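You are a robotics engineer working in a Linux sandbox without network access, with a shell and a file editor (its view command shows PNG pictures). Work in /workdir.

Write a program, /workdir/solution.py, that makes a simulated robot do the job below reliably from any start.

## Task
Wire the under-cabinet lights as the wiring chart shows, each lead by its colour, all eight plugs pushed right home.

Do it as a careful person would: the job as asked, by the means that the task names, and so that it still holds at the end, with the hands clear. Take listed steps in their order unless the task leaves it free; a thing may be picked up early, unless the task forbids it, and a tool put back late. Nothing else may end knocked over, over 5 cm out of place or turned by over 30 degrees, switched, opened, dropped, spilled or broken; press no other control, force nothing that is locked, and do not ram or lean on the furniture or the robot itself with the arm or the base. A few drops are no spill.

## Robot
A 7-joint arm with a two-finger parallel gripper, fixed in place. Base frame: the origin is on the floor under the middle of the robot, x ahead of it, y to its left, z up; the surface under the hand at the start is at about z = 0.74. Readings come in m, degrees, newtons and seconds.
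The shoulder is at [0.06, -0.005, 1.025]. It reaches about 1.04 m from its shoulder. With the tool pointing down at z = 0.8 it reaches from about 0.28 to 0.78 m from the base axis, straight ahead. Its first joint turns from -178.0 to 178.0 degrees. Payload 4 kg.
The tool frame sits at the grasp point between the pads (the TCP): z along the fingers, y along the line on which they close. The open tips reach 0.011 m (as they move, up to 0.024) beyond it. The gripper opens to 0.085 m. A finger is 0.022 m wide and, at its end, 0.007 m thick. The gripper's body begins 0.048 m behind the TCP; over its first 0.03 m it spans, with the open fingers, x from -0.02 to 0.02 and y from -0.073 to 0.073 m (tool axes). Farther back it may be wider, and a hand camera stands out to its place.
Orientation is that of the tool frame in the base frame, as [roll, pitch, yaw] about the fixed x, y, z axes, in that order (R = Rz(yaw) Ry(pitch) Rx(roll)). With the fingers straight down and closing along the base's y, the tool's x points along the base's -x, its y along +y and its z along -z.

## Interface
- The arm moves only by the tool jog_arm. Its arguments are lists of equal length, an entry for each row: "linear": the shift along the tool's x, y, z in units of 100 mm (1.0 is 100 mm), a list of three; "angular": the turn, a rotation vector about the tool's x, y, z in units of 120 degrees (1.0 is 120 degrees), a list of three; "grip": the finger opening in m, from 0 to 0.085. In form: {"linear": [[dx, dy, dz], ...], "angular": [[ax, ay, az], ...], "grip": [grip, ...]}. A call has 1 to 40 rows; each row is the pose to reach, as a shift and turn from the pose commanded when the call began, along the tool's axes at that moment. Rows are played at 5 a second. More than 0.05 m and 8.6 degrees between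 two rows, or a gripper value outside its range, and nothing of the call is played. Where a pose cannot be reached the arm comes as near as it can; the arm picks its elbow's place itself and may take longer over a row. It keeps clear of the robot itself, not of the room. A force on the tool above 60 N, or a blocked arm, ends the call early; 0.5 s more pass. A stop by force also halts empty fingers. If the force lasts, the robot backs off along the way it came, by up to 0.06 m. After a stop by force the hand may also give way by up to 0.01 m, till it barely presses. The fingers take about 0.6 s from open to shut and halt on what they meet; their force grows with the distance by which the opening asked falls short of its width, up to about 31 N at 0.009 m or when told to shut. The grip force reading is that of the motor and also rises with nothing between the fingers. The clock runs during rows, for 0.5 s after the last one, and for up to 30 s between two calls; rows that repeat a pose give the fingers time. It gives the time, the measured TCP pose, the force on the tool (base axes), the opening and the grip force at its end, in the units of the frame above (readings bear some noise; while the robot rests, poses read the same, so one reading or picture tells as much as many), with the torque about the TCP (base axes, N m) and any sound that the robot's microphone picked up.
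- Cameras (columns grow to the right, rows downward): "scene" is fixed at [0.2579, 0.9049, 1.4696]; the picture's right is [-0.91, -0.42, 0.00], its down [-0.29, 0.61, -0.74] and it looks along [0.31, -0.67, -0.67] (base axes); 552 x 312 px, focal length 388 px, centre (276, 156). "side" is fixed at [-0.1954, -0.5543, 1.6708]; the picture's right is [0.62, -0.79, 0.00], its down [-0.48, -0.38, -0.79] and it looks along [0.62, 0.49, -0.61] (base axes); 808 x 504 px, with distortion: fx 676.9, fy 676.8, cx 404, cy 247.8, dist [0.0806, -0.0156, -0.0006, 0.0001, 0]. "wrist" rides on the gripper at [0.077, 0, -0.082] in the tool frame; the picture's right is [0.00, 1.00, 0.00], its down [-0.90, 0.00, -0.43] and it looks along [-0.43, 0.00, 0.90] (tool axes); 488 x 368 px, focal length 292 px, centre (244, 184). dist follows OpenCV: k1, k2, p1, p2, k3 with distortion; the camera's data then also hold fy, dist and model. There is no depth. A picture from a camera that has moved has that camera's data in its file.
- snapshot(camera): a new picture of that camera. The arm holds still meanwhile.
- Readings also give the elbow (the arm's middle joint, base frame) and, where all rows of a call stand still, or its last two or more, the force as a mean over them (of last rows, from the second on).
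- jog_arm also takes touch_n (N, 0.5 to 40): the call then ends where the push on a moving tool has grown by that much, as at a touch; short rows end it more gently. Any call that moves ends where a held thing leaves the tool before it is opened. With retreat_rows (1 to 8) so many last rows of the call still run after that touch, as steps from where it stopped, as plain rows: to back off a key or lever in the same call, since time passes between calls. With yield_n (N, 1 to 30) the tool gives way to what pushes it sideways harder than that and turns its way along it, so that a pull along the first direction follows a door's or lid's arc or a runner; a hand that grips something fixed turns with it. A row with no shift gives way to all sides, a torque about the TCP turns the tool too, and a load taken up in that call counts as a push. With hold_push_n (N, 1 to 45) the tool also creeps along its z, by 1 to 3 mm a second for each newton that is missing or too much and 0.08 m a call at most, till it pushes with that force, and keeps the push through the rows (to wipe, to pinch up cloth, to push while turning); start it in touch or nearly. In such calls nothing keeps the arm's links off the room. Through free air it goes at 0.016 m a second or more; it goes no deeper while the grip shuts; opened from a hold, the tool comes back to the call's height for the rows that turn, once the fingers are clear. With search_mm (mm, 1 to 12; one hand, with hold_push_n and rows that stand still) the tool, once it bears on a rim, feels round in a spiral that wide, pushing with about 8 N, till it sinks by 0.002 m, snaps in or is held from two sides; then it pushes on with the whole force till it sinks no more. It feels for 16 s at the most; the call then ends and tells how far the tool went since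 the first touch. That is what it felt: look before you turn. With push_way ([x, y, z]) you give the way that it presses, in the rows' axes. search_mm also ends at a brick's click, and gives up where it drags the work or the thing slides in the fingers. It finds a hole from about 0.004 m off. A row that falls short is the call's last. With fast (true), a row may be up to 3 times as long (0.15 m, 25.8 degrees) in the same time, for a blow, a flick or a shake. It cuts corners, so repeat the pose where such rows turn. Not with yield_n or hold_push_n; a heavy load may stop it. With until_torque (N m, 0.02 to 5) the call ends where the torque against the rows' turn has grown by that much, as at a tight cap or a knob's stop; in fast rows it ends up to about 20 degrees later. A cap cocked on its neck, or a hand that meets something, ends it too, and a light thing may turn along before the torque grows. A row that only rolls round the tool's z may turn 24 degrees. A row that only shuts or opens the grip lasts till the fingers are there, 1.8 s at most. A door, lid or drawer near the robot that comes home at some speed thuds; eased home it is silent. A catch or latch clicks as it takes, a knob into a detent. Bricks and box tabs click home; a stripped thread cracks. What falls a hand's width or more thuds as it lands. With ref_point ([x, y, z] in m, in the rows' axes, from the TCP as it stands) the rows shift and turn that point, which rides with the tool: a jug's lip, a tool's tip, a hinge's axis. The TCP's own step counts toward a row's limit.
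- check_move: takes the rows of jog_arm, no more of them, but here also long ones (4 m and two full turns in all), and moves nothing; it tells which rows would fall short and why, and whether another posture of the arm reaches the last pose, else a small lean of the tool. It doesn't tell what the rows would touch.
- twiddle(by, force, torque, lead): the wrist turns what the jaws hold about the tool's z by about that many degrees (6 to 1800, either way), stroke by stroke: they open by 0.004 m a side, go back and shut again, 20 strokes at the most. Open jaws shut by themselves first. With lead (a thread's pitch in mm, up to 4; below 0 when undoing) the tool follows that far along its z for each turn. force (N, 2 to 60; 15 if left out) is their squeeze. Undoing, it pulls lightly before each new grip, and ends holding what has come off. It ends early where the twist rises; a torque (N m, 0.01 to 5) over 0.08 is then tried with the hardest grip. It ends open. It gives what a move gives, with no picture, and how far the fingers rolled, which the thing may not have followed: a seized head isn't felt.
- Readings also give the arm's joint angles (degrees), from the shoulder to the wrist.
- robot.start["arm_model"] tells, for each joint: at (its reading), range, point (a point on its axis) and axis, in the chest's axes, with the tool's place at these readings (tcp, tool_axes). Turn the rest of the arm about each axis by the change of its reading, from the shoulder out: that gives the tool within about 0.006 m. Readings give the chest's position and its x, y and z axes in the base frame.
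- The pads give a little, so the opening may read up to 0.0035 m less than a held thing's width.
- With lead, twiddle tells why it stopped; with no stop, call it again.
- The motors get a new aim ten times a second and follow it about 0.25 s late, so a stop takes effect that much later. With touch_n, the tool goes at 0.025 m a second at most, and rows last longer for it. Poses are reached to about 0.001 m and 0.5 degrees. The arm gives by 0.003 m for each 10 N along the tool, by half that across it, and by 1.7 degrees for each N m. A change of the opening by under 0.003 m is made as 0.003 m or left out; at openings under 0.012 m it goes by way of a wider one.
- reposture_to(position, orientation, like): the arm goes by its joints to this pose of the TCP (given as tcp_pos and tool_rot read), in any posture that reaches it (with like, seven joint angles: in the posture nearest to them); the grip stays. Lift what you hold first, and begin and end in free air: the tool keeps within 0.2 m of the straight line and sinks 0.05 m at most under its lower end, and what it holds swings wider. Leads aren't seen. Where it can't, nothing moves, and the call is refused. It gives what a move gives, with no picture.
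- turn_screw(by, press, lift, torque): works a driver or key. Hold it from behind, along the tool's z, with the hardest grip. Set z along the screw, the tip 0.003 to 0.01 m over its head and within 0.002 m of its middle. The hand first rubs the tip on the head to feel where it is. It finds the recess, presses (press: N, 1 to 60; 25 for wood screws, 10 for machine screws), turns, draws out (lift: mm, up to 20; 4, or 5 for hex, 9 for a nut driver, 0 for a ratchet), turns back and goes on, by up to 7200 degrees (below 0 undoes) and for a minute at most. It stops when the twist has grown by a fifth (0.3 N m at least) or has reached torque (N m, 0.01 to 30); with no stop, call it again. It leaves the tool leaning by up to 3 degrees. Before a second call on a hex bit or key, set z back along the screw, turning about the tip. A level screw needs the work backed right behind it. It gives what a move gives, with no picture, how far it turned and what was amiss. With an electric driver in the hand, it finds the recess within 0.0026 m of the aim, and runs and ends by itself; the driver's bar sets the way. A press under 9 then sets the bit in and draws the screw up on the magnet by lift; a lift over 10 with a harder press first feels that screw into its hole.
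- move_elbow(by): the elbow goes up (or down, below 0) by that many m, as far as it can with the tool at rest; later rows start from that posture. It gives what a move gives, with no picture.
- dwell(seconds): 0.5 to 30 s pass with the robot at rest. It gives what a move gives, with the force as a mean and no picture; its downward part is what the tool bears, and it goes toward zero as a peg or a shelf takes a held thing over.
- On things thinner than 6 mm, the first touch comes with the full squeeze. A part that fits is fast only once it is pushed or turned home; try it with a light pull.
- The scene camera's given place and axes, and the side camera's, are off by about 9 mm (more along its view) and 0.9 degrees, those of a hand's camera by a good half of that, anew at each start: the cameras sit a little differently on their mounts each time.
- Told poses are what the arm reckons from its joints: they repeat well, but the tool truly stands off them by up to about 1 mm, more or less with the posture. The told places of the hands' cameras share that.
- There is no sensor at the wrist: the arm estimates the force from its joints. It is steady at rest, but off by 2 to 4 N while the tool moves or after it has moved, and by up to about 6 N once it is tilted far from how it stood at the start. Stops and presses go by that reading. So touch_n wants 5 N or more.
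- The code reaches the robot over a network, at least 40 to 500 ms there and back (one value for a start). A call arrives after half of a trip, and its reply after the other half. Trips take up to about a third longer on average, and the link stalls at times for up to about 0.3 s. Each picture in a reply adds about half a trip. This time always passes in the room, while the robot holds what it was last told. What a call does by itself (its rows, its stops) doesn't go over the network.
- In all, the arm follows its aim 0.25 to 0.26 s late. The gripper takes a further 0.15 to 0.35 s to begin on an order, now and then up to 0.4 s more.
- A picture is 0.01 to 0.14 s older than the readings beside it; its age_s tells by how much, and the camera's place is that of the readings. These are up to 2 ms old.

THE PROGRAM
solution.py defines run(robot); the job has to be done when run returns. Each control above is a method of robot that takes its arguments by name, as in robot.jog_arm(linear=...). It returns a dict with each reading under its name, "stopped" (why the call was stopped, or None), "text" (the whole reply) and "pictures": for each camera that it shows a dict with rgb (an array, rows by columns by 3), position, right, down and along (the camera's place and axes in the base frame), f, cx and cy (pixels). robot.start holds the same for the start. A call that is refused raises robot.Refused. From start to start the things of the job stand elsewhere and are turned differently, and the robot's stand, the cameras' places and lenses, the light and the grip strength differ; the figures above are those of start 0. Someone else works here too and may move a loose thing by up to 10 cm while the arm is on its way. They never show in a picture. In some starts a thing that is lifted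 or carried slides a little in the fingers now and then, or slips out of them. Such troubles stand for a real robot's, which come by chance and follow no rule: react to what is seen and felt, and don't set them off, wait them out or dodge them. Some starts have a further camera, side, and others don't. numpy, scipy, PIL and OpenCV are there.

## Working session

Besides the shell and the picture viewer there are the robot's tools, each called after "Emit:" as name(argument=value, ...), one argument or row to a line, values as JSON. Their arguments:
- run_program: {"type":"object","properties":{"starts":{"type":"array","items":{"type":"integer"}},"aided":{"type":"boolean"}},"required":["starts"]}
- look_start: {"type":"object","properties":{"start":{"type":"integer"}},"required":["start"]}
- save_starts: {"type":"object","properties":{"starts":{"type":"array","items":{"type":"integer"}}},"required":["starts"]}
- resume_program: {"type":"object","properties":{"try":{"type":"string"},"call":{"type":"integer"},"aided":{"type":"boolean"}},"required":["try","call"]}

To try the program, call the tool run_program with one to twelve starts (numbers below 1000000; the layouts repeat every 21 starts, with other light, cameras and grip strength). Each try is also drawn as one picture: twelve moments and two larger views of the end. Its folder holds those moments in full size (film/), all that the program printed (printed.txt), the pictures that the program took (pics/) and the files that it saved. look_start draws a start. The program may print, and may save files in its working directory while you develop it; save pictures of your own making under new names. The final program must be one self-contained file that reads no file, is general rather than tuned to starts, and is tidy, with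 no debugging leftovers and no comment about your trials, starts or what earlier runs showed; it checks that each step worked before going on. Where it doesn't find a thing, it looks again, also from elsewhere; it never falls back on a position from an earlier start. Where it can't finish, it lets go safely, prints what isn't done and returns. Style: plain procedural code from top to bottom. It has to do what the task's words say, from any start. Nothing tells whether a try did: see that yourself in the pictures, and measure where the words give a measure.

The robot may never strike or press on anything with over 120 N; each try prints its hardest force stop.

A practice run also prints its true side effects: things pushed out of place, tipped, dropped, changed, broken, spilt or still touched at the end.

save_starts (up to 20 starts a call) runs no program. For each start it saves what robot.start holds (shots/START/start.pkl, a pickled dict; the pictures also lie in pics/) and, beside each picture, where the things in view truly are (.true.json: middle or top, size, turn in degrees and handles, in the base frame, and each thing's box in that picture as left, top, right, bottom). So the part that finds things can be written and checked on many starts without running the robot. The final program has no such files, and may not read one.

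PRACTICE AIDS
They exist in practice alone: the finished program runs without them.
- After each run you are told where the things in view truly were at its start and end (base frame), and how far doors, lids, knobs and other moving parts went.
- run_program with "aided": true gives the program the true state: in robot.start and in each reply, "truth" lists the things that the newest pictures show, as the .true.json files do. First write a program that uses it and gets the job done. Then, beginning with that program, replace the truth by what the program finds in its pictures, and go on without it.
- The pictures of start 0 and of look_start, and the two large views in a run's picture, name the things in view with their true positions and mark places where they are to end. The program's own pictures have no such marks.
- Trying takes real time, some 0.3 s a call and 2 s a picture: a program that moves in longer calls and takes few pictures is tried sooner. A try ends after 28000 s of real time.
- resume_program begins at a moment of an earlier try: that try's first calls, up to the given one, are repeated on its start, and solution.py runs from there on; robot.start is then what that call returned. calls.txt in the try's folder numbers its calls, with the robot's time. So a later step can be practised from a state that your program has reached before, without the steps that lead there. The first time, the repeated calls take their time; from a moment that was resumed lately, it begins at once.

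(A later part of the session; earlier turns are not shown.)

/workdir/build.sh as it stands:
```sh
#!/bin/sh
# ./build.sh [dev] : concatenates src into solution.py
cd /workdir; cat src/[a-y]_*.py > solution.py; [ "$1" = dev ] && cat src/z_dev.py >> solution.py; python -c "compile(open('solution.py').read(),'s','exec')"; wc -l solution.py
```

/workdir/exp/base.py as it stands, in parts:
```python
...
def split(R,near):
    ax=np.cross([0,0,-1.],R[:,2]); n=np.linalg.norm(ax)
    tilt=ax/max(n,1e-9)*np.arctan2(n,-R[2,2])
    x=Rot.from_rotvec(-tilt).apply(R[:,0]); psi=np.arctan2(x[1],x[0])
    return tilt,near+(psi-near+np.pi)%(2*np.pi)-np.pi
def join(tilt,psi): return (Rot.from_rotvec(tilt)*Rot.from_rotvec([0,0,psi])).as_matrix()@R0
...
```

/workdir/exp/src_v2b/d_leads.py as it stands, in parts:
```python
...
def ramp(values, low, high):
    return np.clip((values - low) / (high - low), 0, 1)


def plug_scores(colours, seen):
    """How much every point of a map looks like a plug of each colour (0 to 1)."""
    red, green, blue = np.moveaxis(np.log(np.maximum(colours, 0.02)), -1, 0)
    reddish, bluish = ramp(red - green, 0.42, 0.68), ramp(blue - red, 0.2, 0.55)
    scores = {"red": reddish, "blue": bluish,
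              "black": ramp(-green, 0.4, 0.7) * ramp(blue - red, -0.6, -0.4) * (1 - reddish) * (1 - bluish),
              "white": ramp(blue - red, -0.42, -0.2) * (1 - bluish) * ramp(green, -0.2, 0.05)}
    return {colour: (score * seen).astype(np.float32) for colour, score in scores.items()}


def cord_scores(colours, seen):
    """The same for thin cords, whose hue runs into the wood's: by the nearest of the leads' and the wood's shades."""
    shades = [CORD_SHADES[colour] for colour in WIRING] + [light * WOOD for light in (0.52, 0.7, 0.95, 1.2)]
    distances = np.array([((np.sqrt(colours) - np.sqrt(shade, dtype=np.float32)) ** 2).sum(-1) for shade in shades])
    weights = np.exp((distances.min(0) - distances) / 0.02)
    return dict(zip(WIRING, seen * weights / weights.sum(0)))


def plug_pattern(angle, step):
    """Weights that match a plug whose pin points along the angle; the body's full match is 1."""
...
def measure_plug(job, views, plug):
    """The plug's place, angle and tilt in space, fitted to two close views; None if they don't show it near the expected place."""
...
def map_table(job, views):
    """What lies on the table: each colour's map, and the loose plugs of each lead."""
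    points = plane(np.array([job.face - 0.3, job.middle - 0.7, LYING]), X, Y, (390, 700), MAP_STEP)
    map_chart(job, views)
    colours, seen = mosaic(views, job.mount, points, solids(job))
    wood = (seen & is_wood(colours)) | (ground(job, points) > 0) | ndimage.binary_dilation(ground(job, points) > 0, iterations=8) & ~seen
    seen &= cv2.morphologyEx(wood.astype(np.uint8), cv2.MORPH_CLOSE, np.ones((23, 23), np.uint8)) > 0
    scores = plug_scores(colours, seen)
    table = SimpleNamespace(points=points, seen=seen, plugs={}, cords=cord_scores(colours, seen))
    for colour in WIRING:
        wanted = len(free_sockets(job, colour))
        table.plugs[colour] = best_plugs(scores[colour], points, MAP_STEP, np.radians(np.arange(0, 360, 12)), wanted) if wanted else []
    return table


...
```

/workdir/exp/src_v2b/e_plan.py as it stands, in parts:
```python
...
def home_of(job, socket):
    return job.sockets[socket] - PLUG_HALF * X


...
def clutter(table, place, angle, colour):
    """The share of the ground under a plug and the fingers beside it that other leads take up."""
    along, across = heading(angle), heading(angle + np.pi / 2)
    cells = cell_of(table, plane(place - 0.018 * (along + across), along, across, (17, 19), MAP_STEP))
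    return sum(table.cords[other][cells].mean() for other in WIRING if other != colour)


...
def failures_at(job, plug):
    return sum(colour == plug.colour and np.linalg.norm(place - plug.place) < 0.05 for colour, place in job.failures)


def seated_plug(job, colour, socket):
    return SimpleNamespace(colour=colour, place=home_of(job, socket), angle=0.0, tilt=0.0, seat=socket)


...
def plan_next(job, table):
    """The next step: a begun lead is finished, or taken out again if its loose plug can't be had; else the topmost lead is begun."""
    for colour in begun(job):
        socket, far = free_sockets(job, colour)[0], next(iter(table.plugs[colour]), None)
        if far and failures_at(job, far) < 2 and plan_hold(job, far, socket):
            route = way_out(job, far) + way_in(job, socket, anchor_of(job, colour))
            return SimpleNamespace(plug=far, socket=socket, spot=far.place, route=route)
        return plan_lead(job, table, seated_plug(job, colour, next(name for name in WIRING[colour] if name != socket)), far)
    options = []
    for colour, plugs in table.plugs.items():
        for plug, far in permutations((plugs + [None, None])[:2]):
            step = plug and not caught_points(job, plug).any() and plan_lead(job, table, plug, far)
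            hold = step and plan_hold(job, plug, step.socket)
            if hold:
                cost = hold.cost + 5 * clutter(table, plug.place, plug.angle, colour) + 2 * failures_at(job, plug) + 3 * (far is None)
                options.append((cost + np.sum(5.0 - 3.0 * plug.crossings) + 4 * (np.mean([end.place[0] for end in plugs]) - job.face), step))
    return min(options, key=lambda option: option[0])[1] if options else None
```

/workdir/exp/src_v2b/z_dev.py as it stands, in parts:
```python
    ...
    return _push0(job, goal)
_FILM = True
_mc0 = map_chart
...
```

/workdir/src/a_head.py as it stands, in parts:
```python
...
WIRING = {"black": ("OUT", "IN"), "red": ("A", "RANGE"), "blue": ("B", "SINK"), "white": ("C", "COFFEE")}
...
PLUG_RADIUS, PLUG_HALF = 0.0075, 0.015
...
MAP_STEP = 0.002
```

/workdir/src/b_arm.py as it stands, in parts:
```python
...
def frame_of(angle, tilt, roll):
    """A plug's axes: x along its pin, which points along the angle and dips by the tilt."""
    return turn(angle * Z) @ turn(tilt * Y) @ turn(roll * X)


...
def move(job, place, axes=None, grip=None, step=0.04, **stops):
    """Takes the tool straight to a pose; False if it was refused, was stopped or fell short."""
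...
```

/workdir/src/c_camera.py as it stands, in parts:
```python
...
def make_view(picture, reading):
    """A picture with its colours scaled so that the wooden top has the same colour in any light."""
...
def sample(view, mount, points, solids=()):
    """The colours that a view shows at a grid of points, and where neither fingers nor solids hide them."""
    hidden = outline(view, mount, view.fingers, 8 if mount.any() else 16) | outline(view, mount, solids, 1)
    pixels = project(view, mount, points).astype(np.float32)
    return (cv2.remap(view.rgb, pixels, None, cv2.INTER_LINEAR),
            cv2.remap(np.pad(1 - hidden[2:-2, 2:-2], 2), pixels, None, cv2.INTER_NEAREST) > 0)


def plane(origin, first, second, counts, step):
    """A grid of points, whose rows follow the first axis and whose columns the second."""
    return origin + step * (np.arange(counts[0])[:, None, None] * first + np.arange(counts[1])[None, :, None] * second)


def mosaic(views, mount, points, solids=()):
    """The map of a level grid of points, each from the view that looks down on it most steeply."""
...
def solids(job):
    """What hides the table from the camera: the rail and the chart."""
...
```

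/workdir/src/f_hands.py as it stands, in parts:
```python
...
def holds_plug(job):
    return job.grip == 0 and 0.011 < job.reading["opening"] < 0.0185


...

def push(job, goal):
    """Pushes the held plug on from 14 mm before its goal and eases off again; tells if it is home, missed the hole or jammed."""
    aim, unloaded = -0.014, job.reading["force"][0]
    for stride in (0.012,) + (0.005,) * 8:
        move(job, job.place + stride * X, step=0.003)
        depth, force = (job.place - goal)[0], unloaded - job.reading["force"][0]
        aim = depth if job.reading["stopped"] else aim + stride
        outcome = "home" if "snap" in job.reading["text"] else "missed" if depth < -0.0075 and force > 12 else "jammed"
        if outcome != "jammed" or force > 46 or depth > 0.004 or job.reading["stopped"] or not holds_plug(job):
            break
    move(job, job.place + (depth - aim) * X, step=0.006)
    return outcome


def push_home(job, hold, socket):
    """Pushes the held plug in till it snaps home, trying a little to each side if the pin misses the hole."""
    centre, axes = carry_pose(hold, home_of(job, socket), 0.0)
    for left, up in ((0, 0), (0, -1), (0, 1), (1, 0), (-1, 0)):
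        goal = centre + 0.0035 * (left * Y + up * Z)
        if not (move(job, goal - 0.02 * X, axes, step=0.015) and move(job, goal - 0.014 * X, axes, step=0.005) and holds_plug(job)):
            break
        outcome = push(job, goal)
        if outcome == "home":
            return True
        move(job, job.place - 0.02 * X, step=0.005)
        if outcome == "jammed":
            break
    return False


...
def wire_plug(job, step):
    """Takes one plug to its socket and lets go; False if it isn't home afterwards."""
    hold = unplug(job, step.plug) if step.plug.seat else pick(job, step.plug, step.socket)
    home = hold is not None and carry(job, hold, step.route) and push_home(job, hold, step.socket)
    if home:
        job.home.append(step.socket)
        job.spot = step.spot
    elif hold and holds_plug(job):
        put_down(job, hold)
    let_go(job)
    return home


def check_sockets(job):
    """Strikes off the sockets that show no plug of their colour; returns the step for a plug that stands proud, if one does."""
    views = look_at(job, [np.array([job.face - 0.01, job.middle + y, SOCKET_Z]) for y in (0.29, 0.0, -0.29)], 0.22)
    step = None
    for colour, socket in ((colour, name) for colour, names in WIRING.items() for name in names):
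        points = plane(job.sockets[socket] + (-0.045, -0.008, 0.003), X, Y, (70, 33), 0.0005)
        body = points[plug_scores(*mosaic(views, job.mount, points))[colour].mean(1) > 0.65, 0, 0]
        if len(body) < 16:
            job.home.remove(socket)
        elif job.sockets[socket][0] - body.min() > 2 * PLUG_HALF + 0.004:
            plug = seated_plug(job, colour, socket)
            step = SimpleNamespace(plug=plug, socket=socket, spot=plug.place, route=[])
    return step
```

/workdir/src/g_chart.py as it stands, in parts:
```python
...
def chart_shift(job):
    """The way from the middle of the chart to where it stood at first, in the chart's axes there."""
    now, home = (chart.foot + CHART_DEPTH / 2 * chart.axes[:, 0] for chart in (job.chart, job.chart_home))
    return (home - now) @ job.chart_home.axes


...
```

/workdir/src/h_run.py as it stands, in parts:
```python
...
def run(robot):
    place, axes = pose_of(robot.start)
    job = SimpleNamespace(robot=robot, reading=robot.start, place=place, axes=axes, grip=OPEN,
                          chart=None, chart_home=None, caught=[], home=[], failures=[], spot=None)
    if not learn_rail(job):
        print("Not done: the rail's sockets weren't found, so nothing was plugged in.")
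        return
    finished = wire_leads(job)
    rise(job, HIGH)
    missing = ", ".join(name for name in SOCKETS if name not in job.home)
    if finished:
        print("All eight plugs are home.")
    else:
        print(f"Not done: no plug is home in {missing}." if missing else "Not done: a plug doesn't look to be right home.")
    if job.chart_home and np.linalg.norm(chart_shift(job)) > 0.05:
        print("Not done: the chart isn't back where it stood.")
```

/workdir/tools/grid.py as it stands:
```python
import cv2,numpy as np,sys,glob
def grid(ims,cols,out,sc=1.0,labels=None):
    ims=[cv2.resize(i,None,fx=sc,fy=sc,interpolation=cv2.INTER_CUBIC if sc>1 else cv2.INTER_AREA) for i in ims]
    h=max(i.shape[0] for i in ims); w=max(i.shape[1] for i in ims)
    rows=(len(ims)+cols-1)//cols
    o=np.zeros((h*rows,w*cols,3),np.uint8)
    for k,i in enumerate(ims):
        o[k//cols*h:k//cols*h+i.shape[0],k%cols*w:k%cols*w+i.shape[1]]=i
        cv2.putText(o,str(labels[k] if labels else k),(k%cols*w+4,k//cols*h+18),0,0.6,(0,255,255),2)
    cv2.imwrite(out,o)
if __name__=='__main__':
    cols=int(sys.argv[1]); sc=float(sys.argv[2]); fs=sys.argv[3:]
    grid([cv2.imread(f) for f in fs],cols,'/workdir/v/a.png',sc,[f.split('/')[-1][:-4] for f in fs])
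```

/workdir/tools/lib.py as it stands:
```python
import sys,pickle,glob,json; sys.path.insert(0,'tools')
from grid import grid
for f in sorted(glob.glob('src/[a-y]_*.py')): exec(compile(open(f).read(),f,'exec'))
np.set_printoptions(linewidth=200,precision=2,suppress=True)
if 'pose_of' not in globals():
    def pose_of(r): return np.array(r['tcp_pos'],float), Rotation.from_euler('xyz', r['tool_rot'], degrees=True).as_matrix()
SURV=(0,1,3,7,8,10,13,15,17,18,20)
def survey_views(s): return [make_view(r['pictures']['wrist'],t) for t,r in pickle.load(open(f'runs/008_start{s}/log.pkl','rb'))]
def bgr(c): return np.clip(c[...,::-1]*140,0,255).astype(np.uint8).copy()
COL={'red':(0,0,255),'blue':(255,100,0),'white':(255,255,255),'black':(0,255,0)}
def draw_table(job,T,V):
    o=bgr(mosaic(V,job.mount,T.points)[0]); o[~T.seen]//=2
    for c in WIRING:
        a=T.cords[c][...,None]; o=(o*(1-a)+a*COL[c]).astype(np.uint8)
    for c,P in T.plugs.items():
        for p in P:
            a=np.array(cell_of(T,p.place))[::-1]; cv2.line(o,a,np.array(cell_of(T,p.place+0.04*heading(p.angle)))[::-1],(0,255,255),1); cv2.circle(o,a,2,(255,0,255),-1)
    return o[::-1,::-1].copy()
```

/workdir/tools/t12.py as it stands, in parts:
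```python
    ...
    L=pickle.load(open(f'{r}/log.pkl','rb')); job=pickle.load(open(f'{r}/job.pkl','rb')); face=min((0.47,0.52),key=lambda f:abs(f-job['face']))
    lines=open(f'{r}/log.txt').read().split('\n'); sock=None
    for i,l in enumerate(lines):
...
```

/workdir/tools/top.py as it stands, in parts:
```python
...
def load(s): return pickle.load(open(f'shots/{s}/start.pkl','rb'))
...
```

View /workdir/v/a.png

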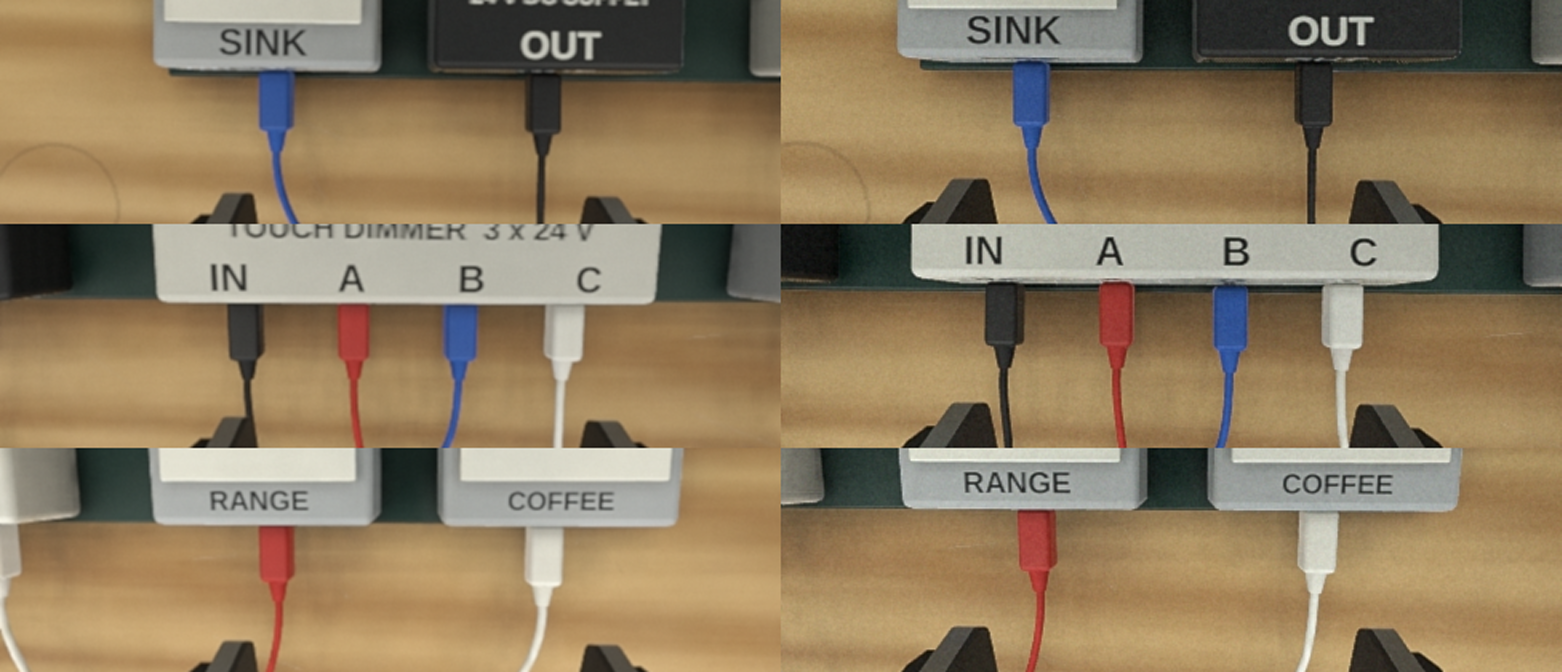

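```bash
cd /workdir && cat > tools/t14.py <<'E'
import sys,os; sys.path.insert(0,'tools')
from lib import *
R={}
for r in sys.argv[1:]:
    if not os.path.exists(f'{r}/job.pkl'): continue
    job=SimpleNamespace(**pickle.load(open(f'{r}/job.pkl','rb')))
    if len(job.home)<8: continue
    L=pickle.load(open(f'{r}/log.pkl','rb'))[-3:]; views=[make_view(p['pictures']['wrist'],t) for t,p,_ in L]
    for colour,names in WIRING.items():
        for socket in names:
            points = plane(job.sockets[socket] + (-0.045, -0.011, 0.003), X, Y, (70, 45), 0.0005)
            w=plug_scores(*mosaic(views, job.mount, points))[colour].sum(1)*0.5; x=(job.sockets[socket][0]-points[:,0,0]-0.03)*1000
            full=np.median(w[40:60]); R.setdefault(('width',colour),[]).append(full)
            for th in (0.7,0.8,0.88): R.setdefault((th,colour),[]).append(x[w>th*full].max())
for k in sorted(R,key=str): v=np.array(R[k]); print(k,np.percentile(v,(0,10,50,90,100)).round(1))
E
python tools/t14.py runs/037_* runs/038_* runs/020_* 2>&1 | grep -v Warn
```

```text
('width', 'black') [16.  16.3 17.  17.7 17.8]
('width', 'blue') [14.5 15.  15.7 16.6 16.9]
('width', 'red') [15.2 15.4 16.6 17.9 18.1]
('width', 'white') [17.7 18.1 18.5 19.2 20.1]
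(0.7, 'black') [-3.  -2.  -1.  -0.5 -0. ]
(0.7, 'blue') [-1.5 -1.3 -0.5 -0.5  1. ]
(0.7, 'red') [-1.5 -1.  -0.5 -0.   0.5]
(0.7, 'white') [-1.  -0.5 -0.   0.5  1.5]
(0.8, 'black') [-3.5 -3.  -1.8 -1.  -0.5]
(0.8, 'blue') [-2.5 -2.  -1.5 -1.   0.5]
(0.8, 'red') [-2.5 -2.  -1.5 -1.  -0. ]
(0.8, 'white') [-1.5 -1.  -1.  -0.   0.5]
(0.88, 'black') [-3.5 -3.  -2.5 -1.8 -1.5]
(0.88, 'blue') [-3.  -2.5 -2.  -1.5 -0. ]
(0.88, 'red') [-4.  -3.3 -2.  -1.5 -1. ]
(0.88, 'white') [-3.  -2.5 -1.5 -1.  -0.5]
```

```bash
cd /workdir && python - <<'E'
def sub(path, old, new):
    s = open(path).read(); assert s.count(old) == 1, (path, old, s.count(old)); open(path, 'w').write(s.replace(old, new))
s = open('src/f_hands.py').read()
a = s.index('def push(job, goal)'); b = s.index('def push_home')
s = s[:a] + '''def press(job, stride, give):
    """Pushes on towards the rail by a stride; returns how far the arm has now given way under the push."""
    aim = job.place + stride * X
    move(job, aim, step=0.003)
    return 0.0 if job.reading["stopped"] else give + (aim - job.place)[0]


def push(job, goal):
    """Pushes the held plug in, past its snap to the stop, and eases off again; tells if it is home, missed the hole or jammed."""
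    give, unloaded = 0.0, job.reading["force"][0]
    for stride in (0.012,) + (0.005,) * 8:
        give = press(job, stride, give)
        depth, force = (job.place - goal)[0], unloaded - job.reading["force"][0]
        outcome = "home" if "snap" in job.reading["text"] else "missed" if depth < -0.0075 and force > 12 else "jammed"
        if outcome != "jammed" or force > 46 or depth > 0.004 or job.reading["stopped"] or not holds_plug(job):
            break
    if outcome == "home":
        give = press(job, 0.005, give)
    move(job, job.place - give * X, step=0.006)
    return outcome


''' + s[b:]
a = s.index('        points = plane(job.sockets[socket] + (-0.045'); b = s.index('            plug = seated_plug(job, colour, socket)')
s = s[:a] + '''        points = plane(home_of(job, socket) + (0.0, -0.011, 0.003), -X, Y, (60, 45), 0.0005)
        widths = 0.0005 * plug_scores(*mosaic(views, job.mount, points))[colour].sum(1)
        body = np.median(widths[:20])
        if body < 0.0105:
            job.home.remove(socket)
        elif 0.0005 * np.cumprod(widths > 0.7 * body).sum() > PLUG_HALF + 0.0028:
''' + s[b:]
open('src/f_hands.py', 'w').write(s)
sub('src/f_hands.py', '''    home = hold is not None and carry''', '''    job.lifted = step.plug.colour if hold else job.lifted
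    home = hold is not None and carry''')
sub('src/h_run.py', 'failures=[], spot=None)', 'failures=[], lifted=None, spot=None)')
sub('src/e_plan.py', '''                cost = hold.cost + 5 * clutter(table, plug.place, plug.angle, colour) + 2 * failures_at(job, plug) + 3 * (far is None)
                options.append((cost + np.sum(5.0 - 3.0 * plug.crossings) + 4 * (np.mean([end.place[0] for end in plugs]) - job.face), step))
''', '''                trouble = hold.cost + 5 * clutter(table, plug.place, plug.angle, colour) + 2 * failures_at(job, plug) + 3 * (far is None)
                buried = np.sum(5.0 - 3.0 * plug.crossings) - 7 * (colour == job.lifted)
                options.append((trouble + buried + 4 * (np.mean([end.place[0] for end in plugs]) - job.face), step))
''')
E
cat > tools/t13.py <<'E'
import sys,os; sys.path.insert(0,'tools')
from lib import *
# check_sockets on the last three views of logged runs
for r in sys.argv[1:]:
    if not os.path.exists(f'{r}/job.pkl'): continue
    job=SimpleNamespace(**pickle.load(open(f'{r}/job.pkl','rb')))
    if len(job.home)<8: continue
    L=pickle.load(open(f'{r}/log.pkl','rb'))[-3:]; views=[make_view(p['pictures']['wrist'],t) for t,p,_ in L]
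    look_at=lambda *a:views; out=[]
    for back in (0,0.002,0.0035):
        j=SimpleNamespace(**vars(job)); j.home=list(job.home); j.sockets={k:v+back*X for k,v in job.sockets.items()}
        s=check_sockets(j); out.append((len(j.home),s and s.socket))
    print(r[5:],out)
E
python tools/t13.py runs/037_* runs/020_* runs/038_start6* 2>&1 | grep -v Warn; grep -c "measure_plug None" runs/0{19,20,28,37,38}_*/log.txt | grep -v ":0"; grep -n "pic\|measure_plug" runs/037_start56/log.txt | sed -n 14,22p | cut -c1-80; python tools/show.py runs/037_start56/log.pkl 3 1 13 15 16
```

```text
Traceback (most recent call last):
  File "src/b_arm.py", line 86, in move
    note(job, job.robot.jog_arm(linear=linear, angular=angular, grip=[float(job.grip)] * len(rows), **stops))
              ^^^^^^^^^
AttributeError: 'types.SimpleNamespace' object has no attribute 'robot'

During handling of the above exception, another exception occurred:

Traceback (most recent call last):
  File "/workdir/tools/t13.py", line 12, in <module>
    s=check_sockets(j); out.append((len(j.home),s and s.socket))
  File "src/f_hands.py", line 136, in check_sockets
    views = look_at(job, [np.array([job.face - 0.01, job.middle + y, SOCKET_Z]) for y in (0.29, 0.0, -0.29)], 0.22)
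  File "src/c_camera.py", line 49, in look_at
    travel(job, *pose, OPEN)
    ~~~~~~^^^^^^^^^^^^^^^^^^
  File "src/b_arm.py", line 161, in travel
    return move(job, place, axes, grip)
  File "src/b_arm.py", line 87, in move
    except job.robot.Refused:
           ^^^^^^^^^
AttributeError: 'types.SimpleNamespace' object has no attribute 'robot'
runs/037_start56/log.txt:1
32:  #30 pic 13
34:  #32 pic 14
37:> pick {place=(0.6689,0.1874,0.7475) angle=5.236 tilt=0.000 seat=None colour=
39:  #34 pic 15
42:  #37 pic 16
43:< measure_plug None
44:< pick None
50:  #42 pic 17
52:  #44 pic 18
```

View /workdir/v/a.png

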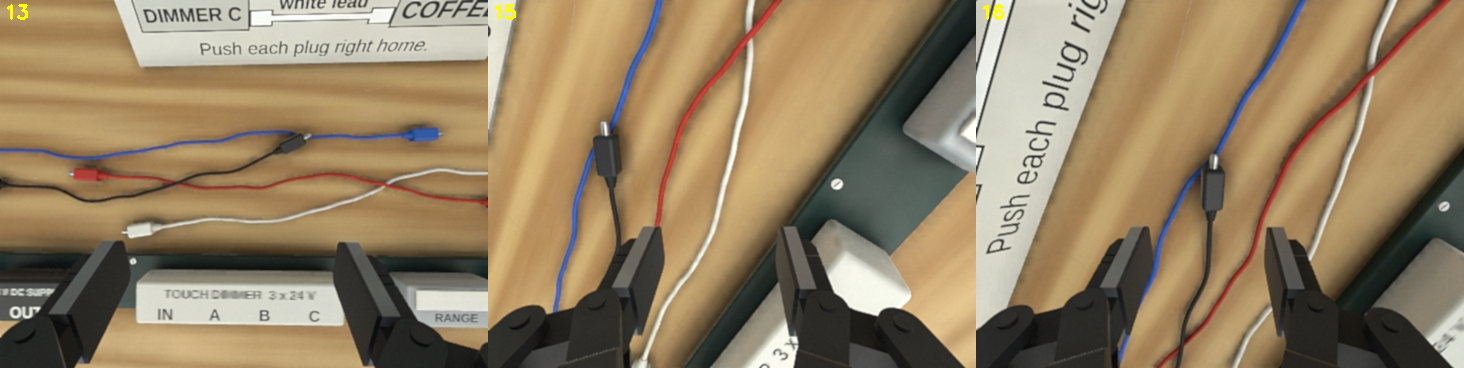

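```bash
cd /workdir && sed -i 's/^    look_at=lambda \*a:views; out=\[\]/    check_sockets.__globals__["look_at"]=lambda *a:views; out=[]/' tools/t13.py && python tools/t13.py runs/037_* runs/020_* runs/038_start6* 2>&1 | grep -v Warn; cat > tools/t15.py <<'E'
import sys,os; sys.path.insert(0,'tools')
from lib import *
r=sys.argv[1]; job=SimpleNamespace(**pickle.load(open(f'{r}/job.pkl','rb'))); job.home=[]
L=pickle.load(open(f'{r}/log.pkl','rb')); views=[make_view(L[i][1]['pictures']['wrist'],L[i][0]) for i in (15,16)]
plug=SimpleNamespace(place=np.array([0.6689,0.1874,0.7475]),angle=5.236,colour='black')
step, count = 0.0007, 85
points = plane(plug.place - count * step * (X + Y), X, Y, (2 * count + 1,) * 2, step); ims=[]
for view in views:
    colours, seen = sample(view, job.mount, points, solids(job)); score = plug_scores(colours, seen)['black']
    best=max(cv2.filter2D(score,-1,plug_pattern(a,step),borderType=cv2.BORDER_CONSTANT).max() for a in plug.angle + np.radians(np.arange(-42, 43, 6)))
    print(best, colours[83:88,83:88].mean((0,1)), seen.mean())
    ims+=[bgr(colours),cv2.cvtColor((score*255).astype('uint8'),cv2.COLOR_GRAY2BGR)]
cv2.imwrite('v/a.png',cv2.resize(np.hstack(ims),None,fx=2,fy=2)); print(measure_plug(job,views,plug))
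E
python tools/t15.py runs/037_start56
```

```text
037_start43 [(8, None), (8, 'COFFEE'), (8, 'COFFEE')]
037_start45 [(8, None), (8, None), (8, 'COFFEE')]
037_start49 [(8, None), (8, None), (8, 'COFFEE')]
037_start52 [(8, None), (8, None), (8, 'COFFEE')]
037_start54 [(8, None), (8, 'COFFEE'), (8, 'COFFEE')]
037_start56 [(8, None), (8, 'COFFEE'), (8, 'COFFEE')]
037_start57 [(8, None), (8, None), (8, 'COFFEE')]
037_start58 [(8, None), (8, None), (8, 'COFFEE')]
037_start59 [(8, None), (8, 'COFFEE'), (8, 'COFFEE')]
037_start60 [(8, None), (8, 'COFFEE'), (8, 'COFFEE')]
037_start61 [(8, None), (8, 'COFFEE'), (8, 'COFFEE')]
020_start42 [(8, None), (8, 'COFFEE'), (8, 'COFFEE')]
020_start44 [(8, None), (8, 'COFFEE'), (8, 'COFFEE')]
020_start46 [(8, None), (8, None), (8, 'COFFEE')]
020_start47 [(8, None), (8, 'COFFEE'), (8, 'COFFEE')]
020_start48 [(8, None), (8, 'COFFEE'), (8, 'COFFEE')]
020_start50 [(8, None), (8, None), (8, 'COFFEE')]
020_start51 [(8, None), (8, None), (8, 'COFFEE')]
020_start53 [(8, None), (8, 'COFFEE'), (8, 'COFFEE')]
038_start62 [(8, None), (8, 'A'), (8, 'COFFEE')]
038_start63 [(8, None), (8, None), (8, 'COFFEE')]
038_start65 [(8, None), (8, None), (8, 'COFFEE')]
038_start67 [(8, None), (8, 'COFFEE'), (8, 'COFFEE')]
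038_start68 [(8, None), (8, 'COFFEE'), (8, 'COFFEE')]
0.8000774 [0.44 0.44 0.45] 0.9334838069833453
0.64892936 [0.56 0.57 0.56] 0.9375876338018536
None
```

View /workdir/v/a.png

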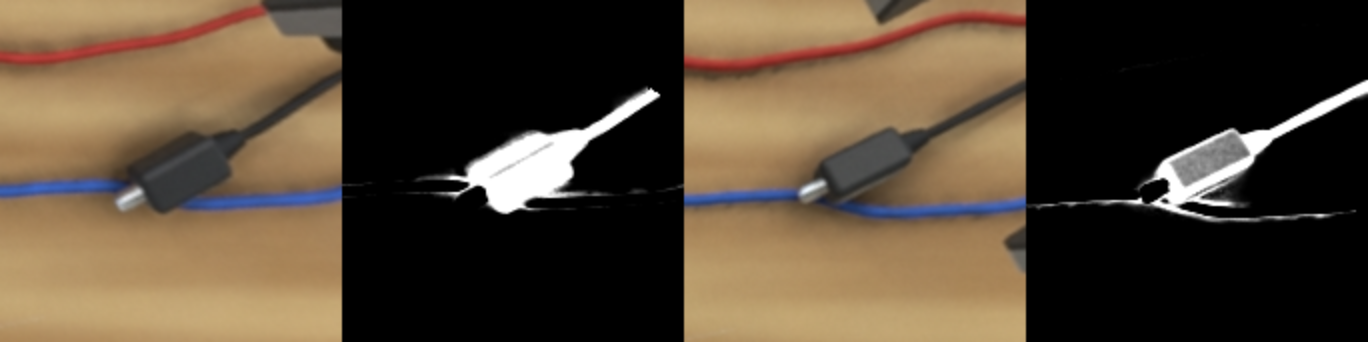

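```bash
cd /workdir && cat > tools/t16.py <<'E'
import sys,os,re; sys.path.insert(0,'tools')
from lib import *
# close views of all logged picks: pattern scores per colour, and the black plug's fit before / after a change of plug_scores
G=measure_plug.__globals__; new=G['plug_scores']; ns={**G}; src=open('exp/src_v2b/d_leads.py').read(); exec(src[src.index('def plug_scores'):src.index('def cord_scores')],ns); old=ns['plug_scores']
S={}; D=[]
for r in sys.argv[1:]:
    if not os.path.exists(f'{r}/job.pkl'): continue
    job=SimpleNamespace(**pickle.load(open(f'{r}/job.pkl','rb'))); job.home=[]; job.chart=getattr(job,'chart_home',None) or job.chart
    L=pickle.load(open(f'{r}/log.pkl','rb'))
    for blk in open(f'{r}/log.txt').read().split('\n> pick ')[1:]:
        m=re.match(r'\{place=\((.*?)\) angle=([-\d.]+).*?colour=(\w+)',blk); blk=blk.split('< measure_plug')[0]; idx=[int(i) for i in re.findall(r'#\d+ pic (\d+)',blk)]
        if not m or len(idx)!=2: continue
        plug=SimpleNamespace(place=np.array(eval(m[1])),angle=float(m[2]),colour=m[3]); views=[make_view(L[i][1]['pictures']['wrist'],L[i][0]) for i in idx]
        step,count=0.0007,85; points=plane(plug.place-count*step*(X+Y),X,Y,(2*count+1,)*2,step)
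        for name,f in (('old',old),('new',new))[:1+(plug.colour=='black')]:
            b=min(max(cv2.filter2D(f(*sample(v,job.mount,points,solids(job)))[plug.colour],-1,plug_pattern(a,step),borderType=cv2.BORDER_CONSTANT).max() for a in plug.angle+np.radians(np.arange(-24,25,6))) for v in views)
            S.setdefault((plug.colour,name),[]).append((round(float(b),2),r[5:],idx[1]))
        if plug.colour=='black':
            P=[]
            for f in (old,new): G['plug_scores']=f; P.append(measure_plug(job,views,plug))
            if P[0] and P[1]: D.append([*((P[1].place-P[0].place)@frame_of(P[0].angle,0,0)*1000),np.degrees(P[1].angle-P[0].angle),np.degrees(P[1].tilt-P[0].tilt)])
for k,v in S.items(): v.sort(); print(k,len(v),'median',v[len(v)//2][0],v[:4])
print(np.mean(D,0),np.std(D,0),np.abs(D).max(0))
E
python - <<'E'
s=open('src/d_leads.py').read()
old=s[s.index('    reddish, bluish = ramp'):s.index('              "white": ramp')]
new='''    reddish, bluish, sheen = ramp(red - green, 0.42, 0.68), ramp(blue - red, 0.2, 0.55), 0.2 * ramp(blue - red, -0.25, -0.1)
    scores = {"red": reddish, "blue": bluish,
              "black": ramp(sheen - green, 0.4, 0.7) * ramp(blue - red, -0.6, -0.4) * (1 - reddish) * (1 - bluish),
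'''
open('src/d_leads.py','w').write(s.replace(old,new))
E
python tools/t16.py runs/037_* runs/028_* > /tmp/a.txt 2>&1 & python tools/t16.py runs/020_* runs/038_* > /tmp/b.txt 2>&1; wait; cat /tmp/a.txt /tmp/b.txt
```

```text
('white', 'old') 22 median 0.86 [(0.8, '037_start59', 73), (0.81, '037_start49', 77), (0.82, '037_start58', 46), (0.83, '037_start56', 64)]
('black', 'old') 30 median 0.9 [(0.65, '037_start56', 16), (0.79, '037_start49', 22), (0.8, '037_start45', 52), (0.82, '037_start49', 16)]
('black', 'new') 30 median 0.91 [(0.79, '037_start45', 52), (0.81, '037_start56', 16), (0.82, '037_start49', 16), (0.83, '037_start57', 37)]
('blue', 'old') 26 median 0.91 [(0.87, '037_start54', 46), (0.87, '037_start57', 67), (0.88, '028_start3', 37), (0.88, '037_start49', 46)]
('red', 'old') 26 median 0.88 [(0.84, '037_start49', 37), (0.84, '037_start54', 16), (0.84, '037_start60', 16), (0.85, '037_start52', 71)]
[ 0.14  0.02 -0.03  0.04 -0.1 ] [0.06 0.03 0.09 0.11 0.37] [0.32 0.16 0.29 0.4  1.13]
('black', 'old') 51 median 0.89 [(0.8, '038_start71', 67), (0.8, '038_start71', 75), (0.81, '038_start76', 25), (0.82, '038_start71', 83)]
('black', 'new') 51 median 0.89 [(0.8, '038_start71', 67), (0.8, '038_start71', 75), (0.81, '038_start76', 25), (0.82, '038_start71', 83)]
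('white', 'old') 40 median 0.87 [(0.79, '020_start42', 31), (0.8, '038_start62', 19), (0.81, '020_start48', 46), (0.81, '020_start51', 61)]
('blue', 'old') 44 median 0.91 [(0.78, '038_start72', 45), (0.86, '020_start42', 46), (0.87, '020_start44', 64), (0.87, '038_start63', 50)]
('red', 'old') 48 median 0.86 [(0.82, '038_start69', 19), (0.83, '038_start62', 56), (0.83, '038_start65', 36), (0.84, '020_start46', 31)]
[ 0.12  0.   -0.02 -0.01  0.04] [0.06 0.02 0.09 0.09 0.37] [0.37 0.09 0.46 0.37 1.92]
```

```bash
cd /workdir && cat > tools/t17.py <<'E'
import sys,os; sys.path.insert(0,'tools')
from lib import *
# first surveys: the three best separate pattern scores of each colour
for r in sys.argv[1:]:
    if not os.path.exists(f'{r}/job.pkl'): continue
    job=SimpleNamespace(**pickle.load(open(f'{r}/job.pkl','rb'))); job.chart=None; job.caught=[]; job.home=[]
    log=open(f'{r}/log.txt').read().split('< survey')[0].split('< measure_rail')[-1]
    idx=[int(l.split()[-1]) for l in log.split('\n') if ' pic ' in l and l.startswith('  #')]
    L=pickle.load(open(f'{r}/log.pkl','rb')); V=[make_view(L[i][1]['pictures']['wrist'],L[i][0]) for i in idx]
    T=map_table(job,V); sc=plug_scores(mosaic(V,job.mount,T.points,solids(job))[0],T.seen); out=[]
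    for c in WIRING:
        best=np.max([cv2.filter2D(sc[c],-1,plug_pattern(a,MAP_STEP),borderType=cv2.BORDER_CONSTANT) for a in np.radians(np.arange(0,360,12))],0); v=[]
        for _ in range(3):
            cell=np.unravel_index(best.argmax(),best.shape); v.append(f'{best[cell]:.2f}'); best[np.linalg.norm(T.points-T.points[cell],axis=-1)<0.03]=0
        out.append(c+' '+' '.join(v))
    print(r[5:],len(V),' | '.join(out))
E
python tools/t17.py runs/037_* > /tmp/a.txt 2>&1 & python tools/t17.py runs/038_*  > /tmp/b.txt 2>&1; wait; cat /tmp/a.txt /tmp/b.txt; sed -i 's/^_FILM = True/_FILM = False/' src/z_dev.py; ./build.sh dev
```

```text
037_start43 6 black 0.97 0.93 0.46 | red 1.06 1.01 0.50 | blue 1.06 1.04 0.45 | white 1.02 1.02 0.52
037_start45 6 black 1.00 0.98 0.40 | red 1.02 1.02 0.48 | blue 1.01 1.00 0.46 | white 1.03 0.99 0.50
037_start49 6 black 1.06 1.05 0.47 | red 1.09 1.08 0.51 | blue 1.03 1.00 0.43 | white 1.07 0.85 0.48
037_start52 10 black 1.02 1.00 0.53 | red 1.08 1.06 0.46 | blue 1.07 1.00 0.47 | white 1.05 1.02 0.95
037_start54 6 black 1.00 0.97 0.43 | red 1.10 1.07 0.48 | blue 1.04 1.04 0.49 | white 1.01 1.00 0.50
037_start56 6 black 1.01 0.90 0.46 | red 1.05 1.02 0.57 | blue 1.05 1.02 0.45 | white 1.10 1.02 0.49
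037_start57 6 black 1.00 0.97 0.52 | red 1.05 1.00 0.52 | blue 1.05 1.00 0.44 | white 1.06 0.97 0.46
037_start58 6 black 1.01 0.92 0.47 | red 1.06 1.05 0.52 | blue 1.05 1.01 0.44 | white 1.11 1.00 0.47
037_start59 6 black 1.03 0.94 0.44 | red 1.07 1.02 0.52 | blue 1.06 1.02 0.44 | white 1.01 0.98 0.51
037_start60 6 black 0.95 0.88 0.51 | red 1.05 1.00 0.49 | blue 1.05 1.03 0.46 | white 1.10 1.05 0.52
037_start61 6 black 1.06 1.03 0.45 | red 1.11 0.76 0.46 | blue 1.02 1.00 0.45 | white 1.01 1.00 0.49
038_start62 6 black 0.99 0.95 0.58 | red 1.09 1.09 0.49 | blue 1.04 1.01 0.42 | white 1.12 1.05 0.53
038_start63 6 black 1.02 0.94 0.42 | red 1.04 1.03 0.48 | blue 1.06 1.00 0.46 | white 1.02 1.00 0.47
038_start65 6 black 1.03 0.97 0.50 | red 1.07 1.03 0.51 | blue 1.02 1.02 0.44 | white 0.98 0.98 0.50
038_start67 6 black 0.98 0.93 0.51 | red 1.05 1.01 0.48 | blue 1.06 1.04 0.46 | white 1.07 0.97 0.47
038_start68 6 black 0.98 0.96 0.44 | red 1.05 0.97 0.56 | blue 1.02 1.02 0.45 | white 0.97 0.97 0.51
038_start69 6 black 1.02 0.98 0.42 | red 1.09 1.00 0.48 | blue 1.01 1.01 0.48 | white 1.09 1.02 0.49
038_start71 6 black 1.08 0.88 0.58 | red 1.02 1.01 0.51 | blue 1.06 1.01 0.51 | white 1.08 1.05 0.51
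038_start72 6 black 0.98 0.95 0.44 | red 1.11 1.03 0.48 | blue 1.09 1.04 0.45 | white 1.06 1.04 0.49
038_start74 6 black 1.01 0.91 0.55 | red 1.08 1.05 0.45 | blue 1.08 1.07 0.45 | white 1.08 1.05 0.50
038_start76 6 black 1.07 0.90 0.54 | red 1.05 1.04 0.53 | blue 1.07 1.05 0.49 | white 1.07 1.06 0.46
1126 solution.py
```

```bash
cd /workdir && cat > tools/t18.py <<'E'
import sys,os; sys.path.insert(0,'tools')
from lib import *
r=sys.argv[1]; job=SimpleNamespace(**pickle.load(open(f'{r}/job.pkl','rb'))); print(job.chart.foot,job.chart.half); job.chart=None; job.caught=[]; job.home=[]
log=open(f'{r}/log.txt').read().split('< survey')[0].split('< measure_rail')[-1]
idx=[int(l.split()[-1]) for l in log.split('\n') if ' pic ' in l and l.startswith('  #')]
L=pickle.load(open(f'{r}/log.pkl','rb')); V=[make_view(L[i][1]['pictures']['wrist'],L[i][0]) for i in idx]; ims=[]
for n in (3,6,len(V)):
    T=map_table(job,V[:n]); print(n,job.chart and (job.chart.foot,job.chart.half),{c:[p.place[:2].round(3).tolist() for p in P] for c,P in T.plugs.items()})
    o=bgr(mosaic(V[:n],job.mount,T.points)[0]); o[~T.seen]//=2; ims.append(o[::-1,::-1])
cv2.imwrite('v/a.png',np.hstack(ims[1:]))
E
python tools/t18.py runs/037_start52
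```

```text
[0.76 0.23 0.74] 0.2060388312915796
3 None {'black': [], 'red': [], 'blue': [], 'white': []}
6 (array([0.75, 0.23, 0.74]), np.float64(0.20606067067735173)) {'black': [[0.599, 0.12], [0.707, 0.492]], 'red': [[0.599, -0.032], [0.627, 0.472]], 'blue': [[0.675, 0.022], [0.771, 0.6]], 'white': [[0.557, 0.306]]}
10 (array([0.76, 0.23, 0.74]), np.float64(0.2080600874747485)) {'black': [[0.599, 0.122], [0.707, 0.492]], 'red': [[0.627, 0.474], [0.599, -0.032]], 'blue': [[0.675, 0.022], [0.771, 0.6]], 'white': [[0.557, 0.306], [0.569, -0.222]]}
```

View /workdir/v/a.png

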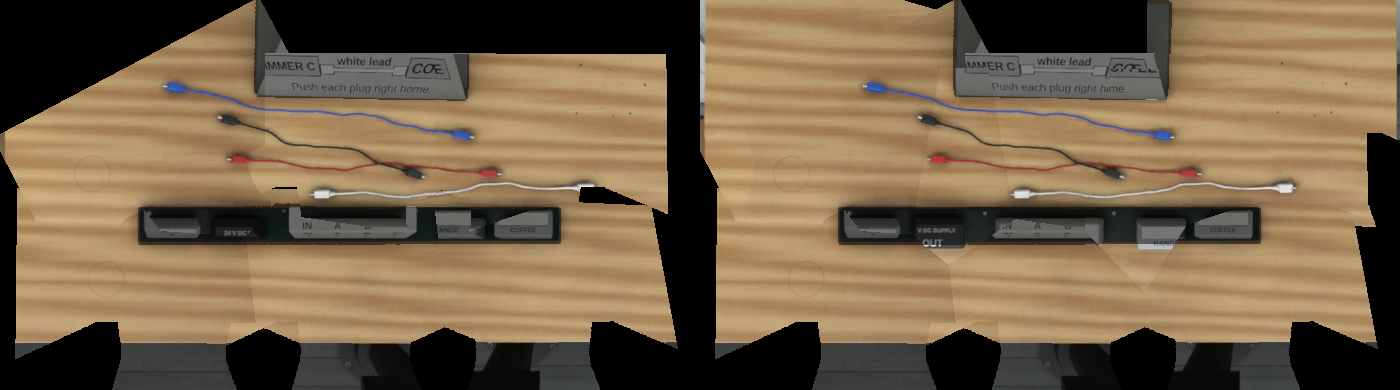

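```bash
cd /workdir && sed -i 's/v.append(f.{best\[cell\]:.2f}.)/v.append(f"{best[cell]:.2f}"+(str(T.points[cell][:2].round(2)) if _==2 and best[cell]>0.62 else ""))/' tools/t17.py && python tools/t17.py runs/037_start52 && python - <<'E'
s=open('src/d_leads.py').read()
old="np.ones((23, 23), np.uint8)) > 0"
assert s.count(old)==1
open('src/d_leads.py','w').write(s.replace(old,"np.ones((23, 23), np.uint8), borderValue=0) > 0"))
E
python tools/t17.py runs/037_start52 runs/037_start43; ./build.sh dev
```

```text
037_start52 10 black 1.02 1.00 0.53 | red 1.08 1.06 0.46 | blue 1.07 1.00 0.47 | white 1.05 1.02 0.95[0.93 0.94]
037_start52 10 black 1.02 1.00 0.42 | red 1.08 1.06 0.46 | blue 1.07 1.00 0.47 | white 1.05 1.02 0.48
037_start43 6 black 0.97 0.93 0.46 | red 1.06 1.01 0.50 | blue 1.06 1.04 0.45 | white 1.02 1.02 0.52
1126 solution.py
```

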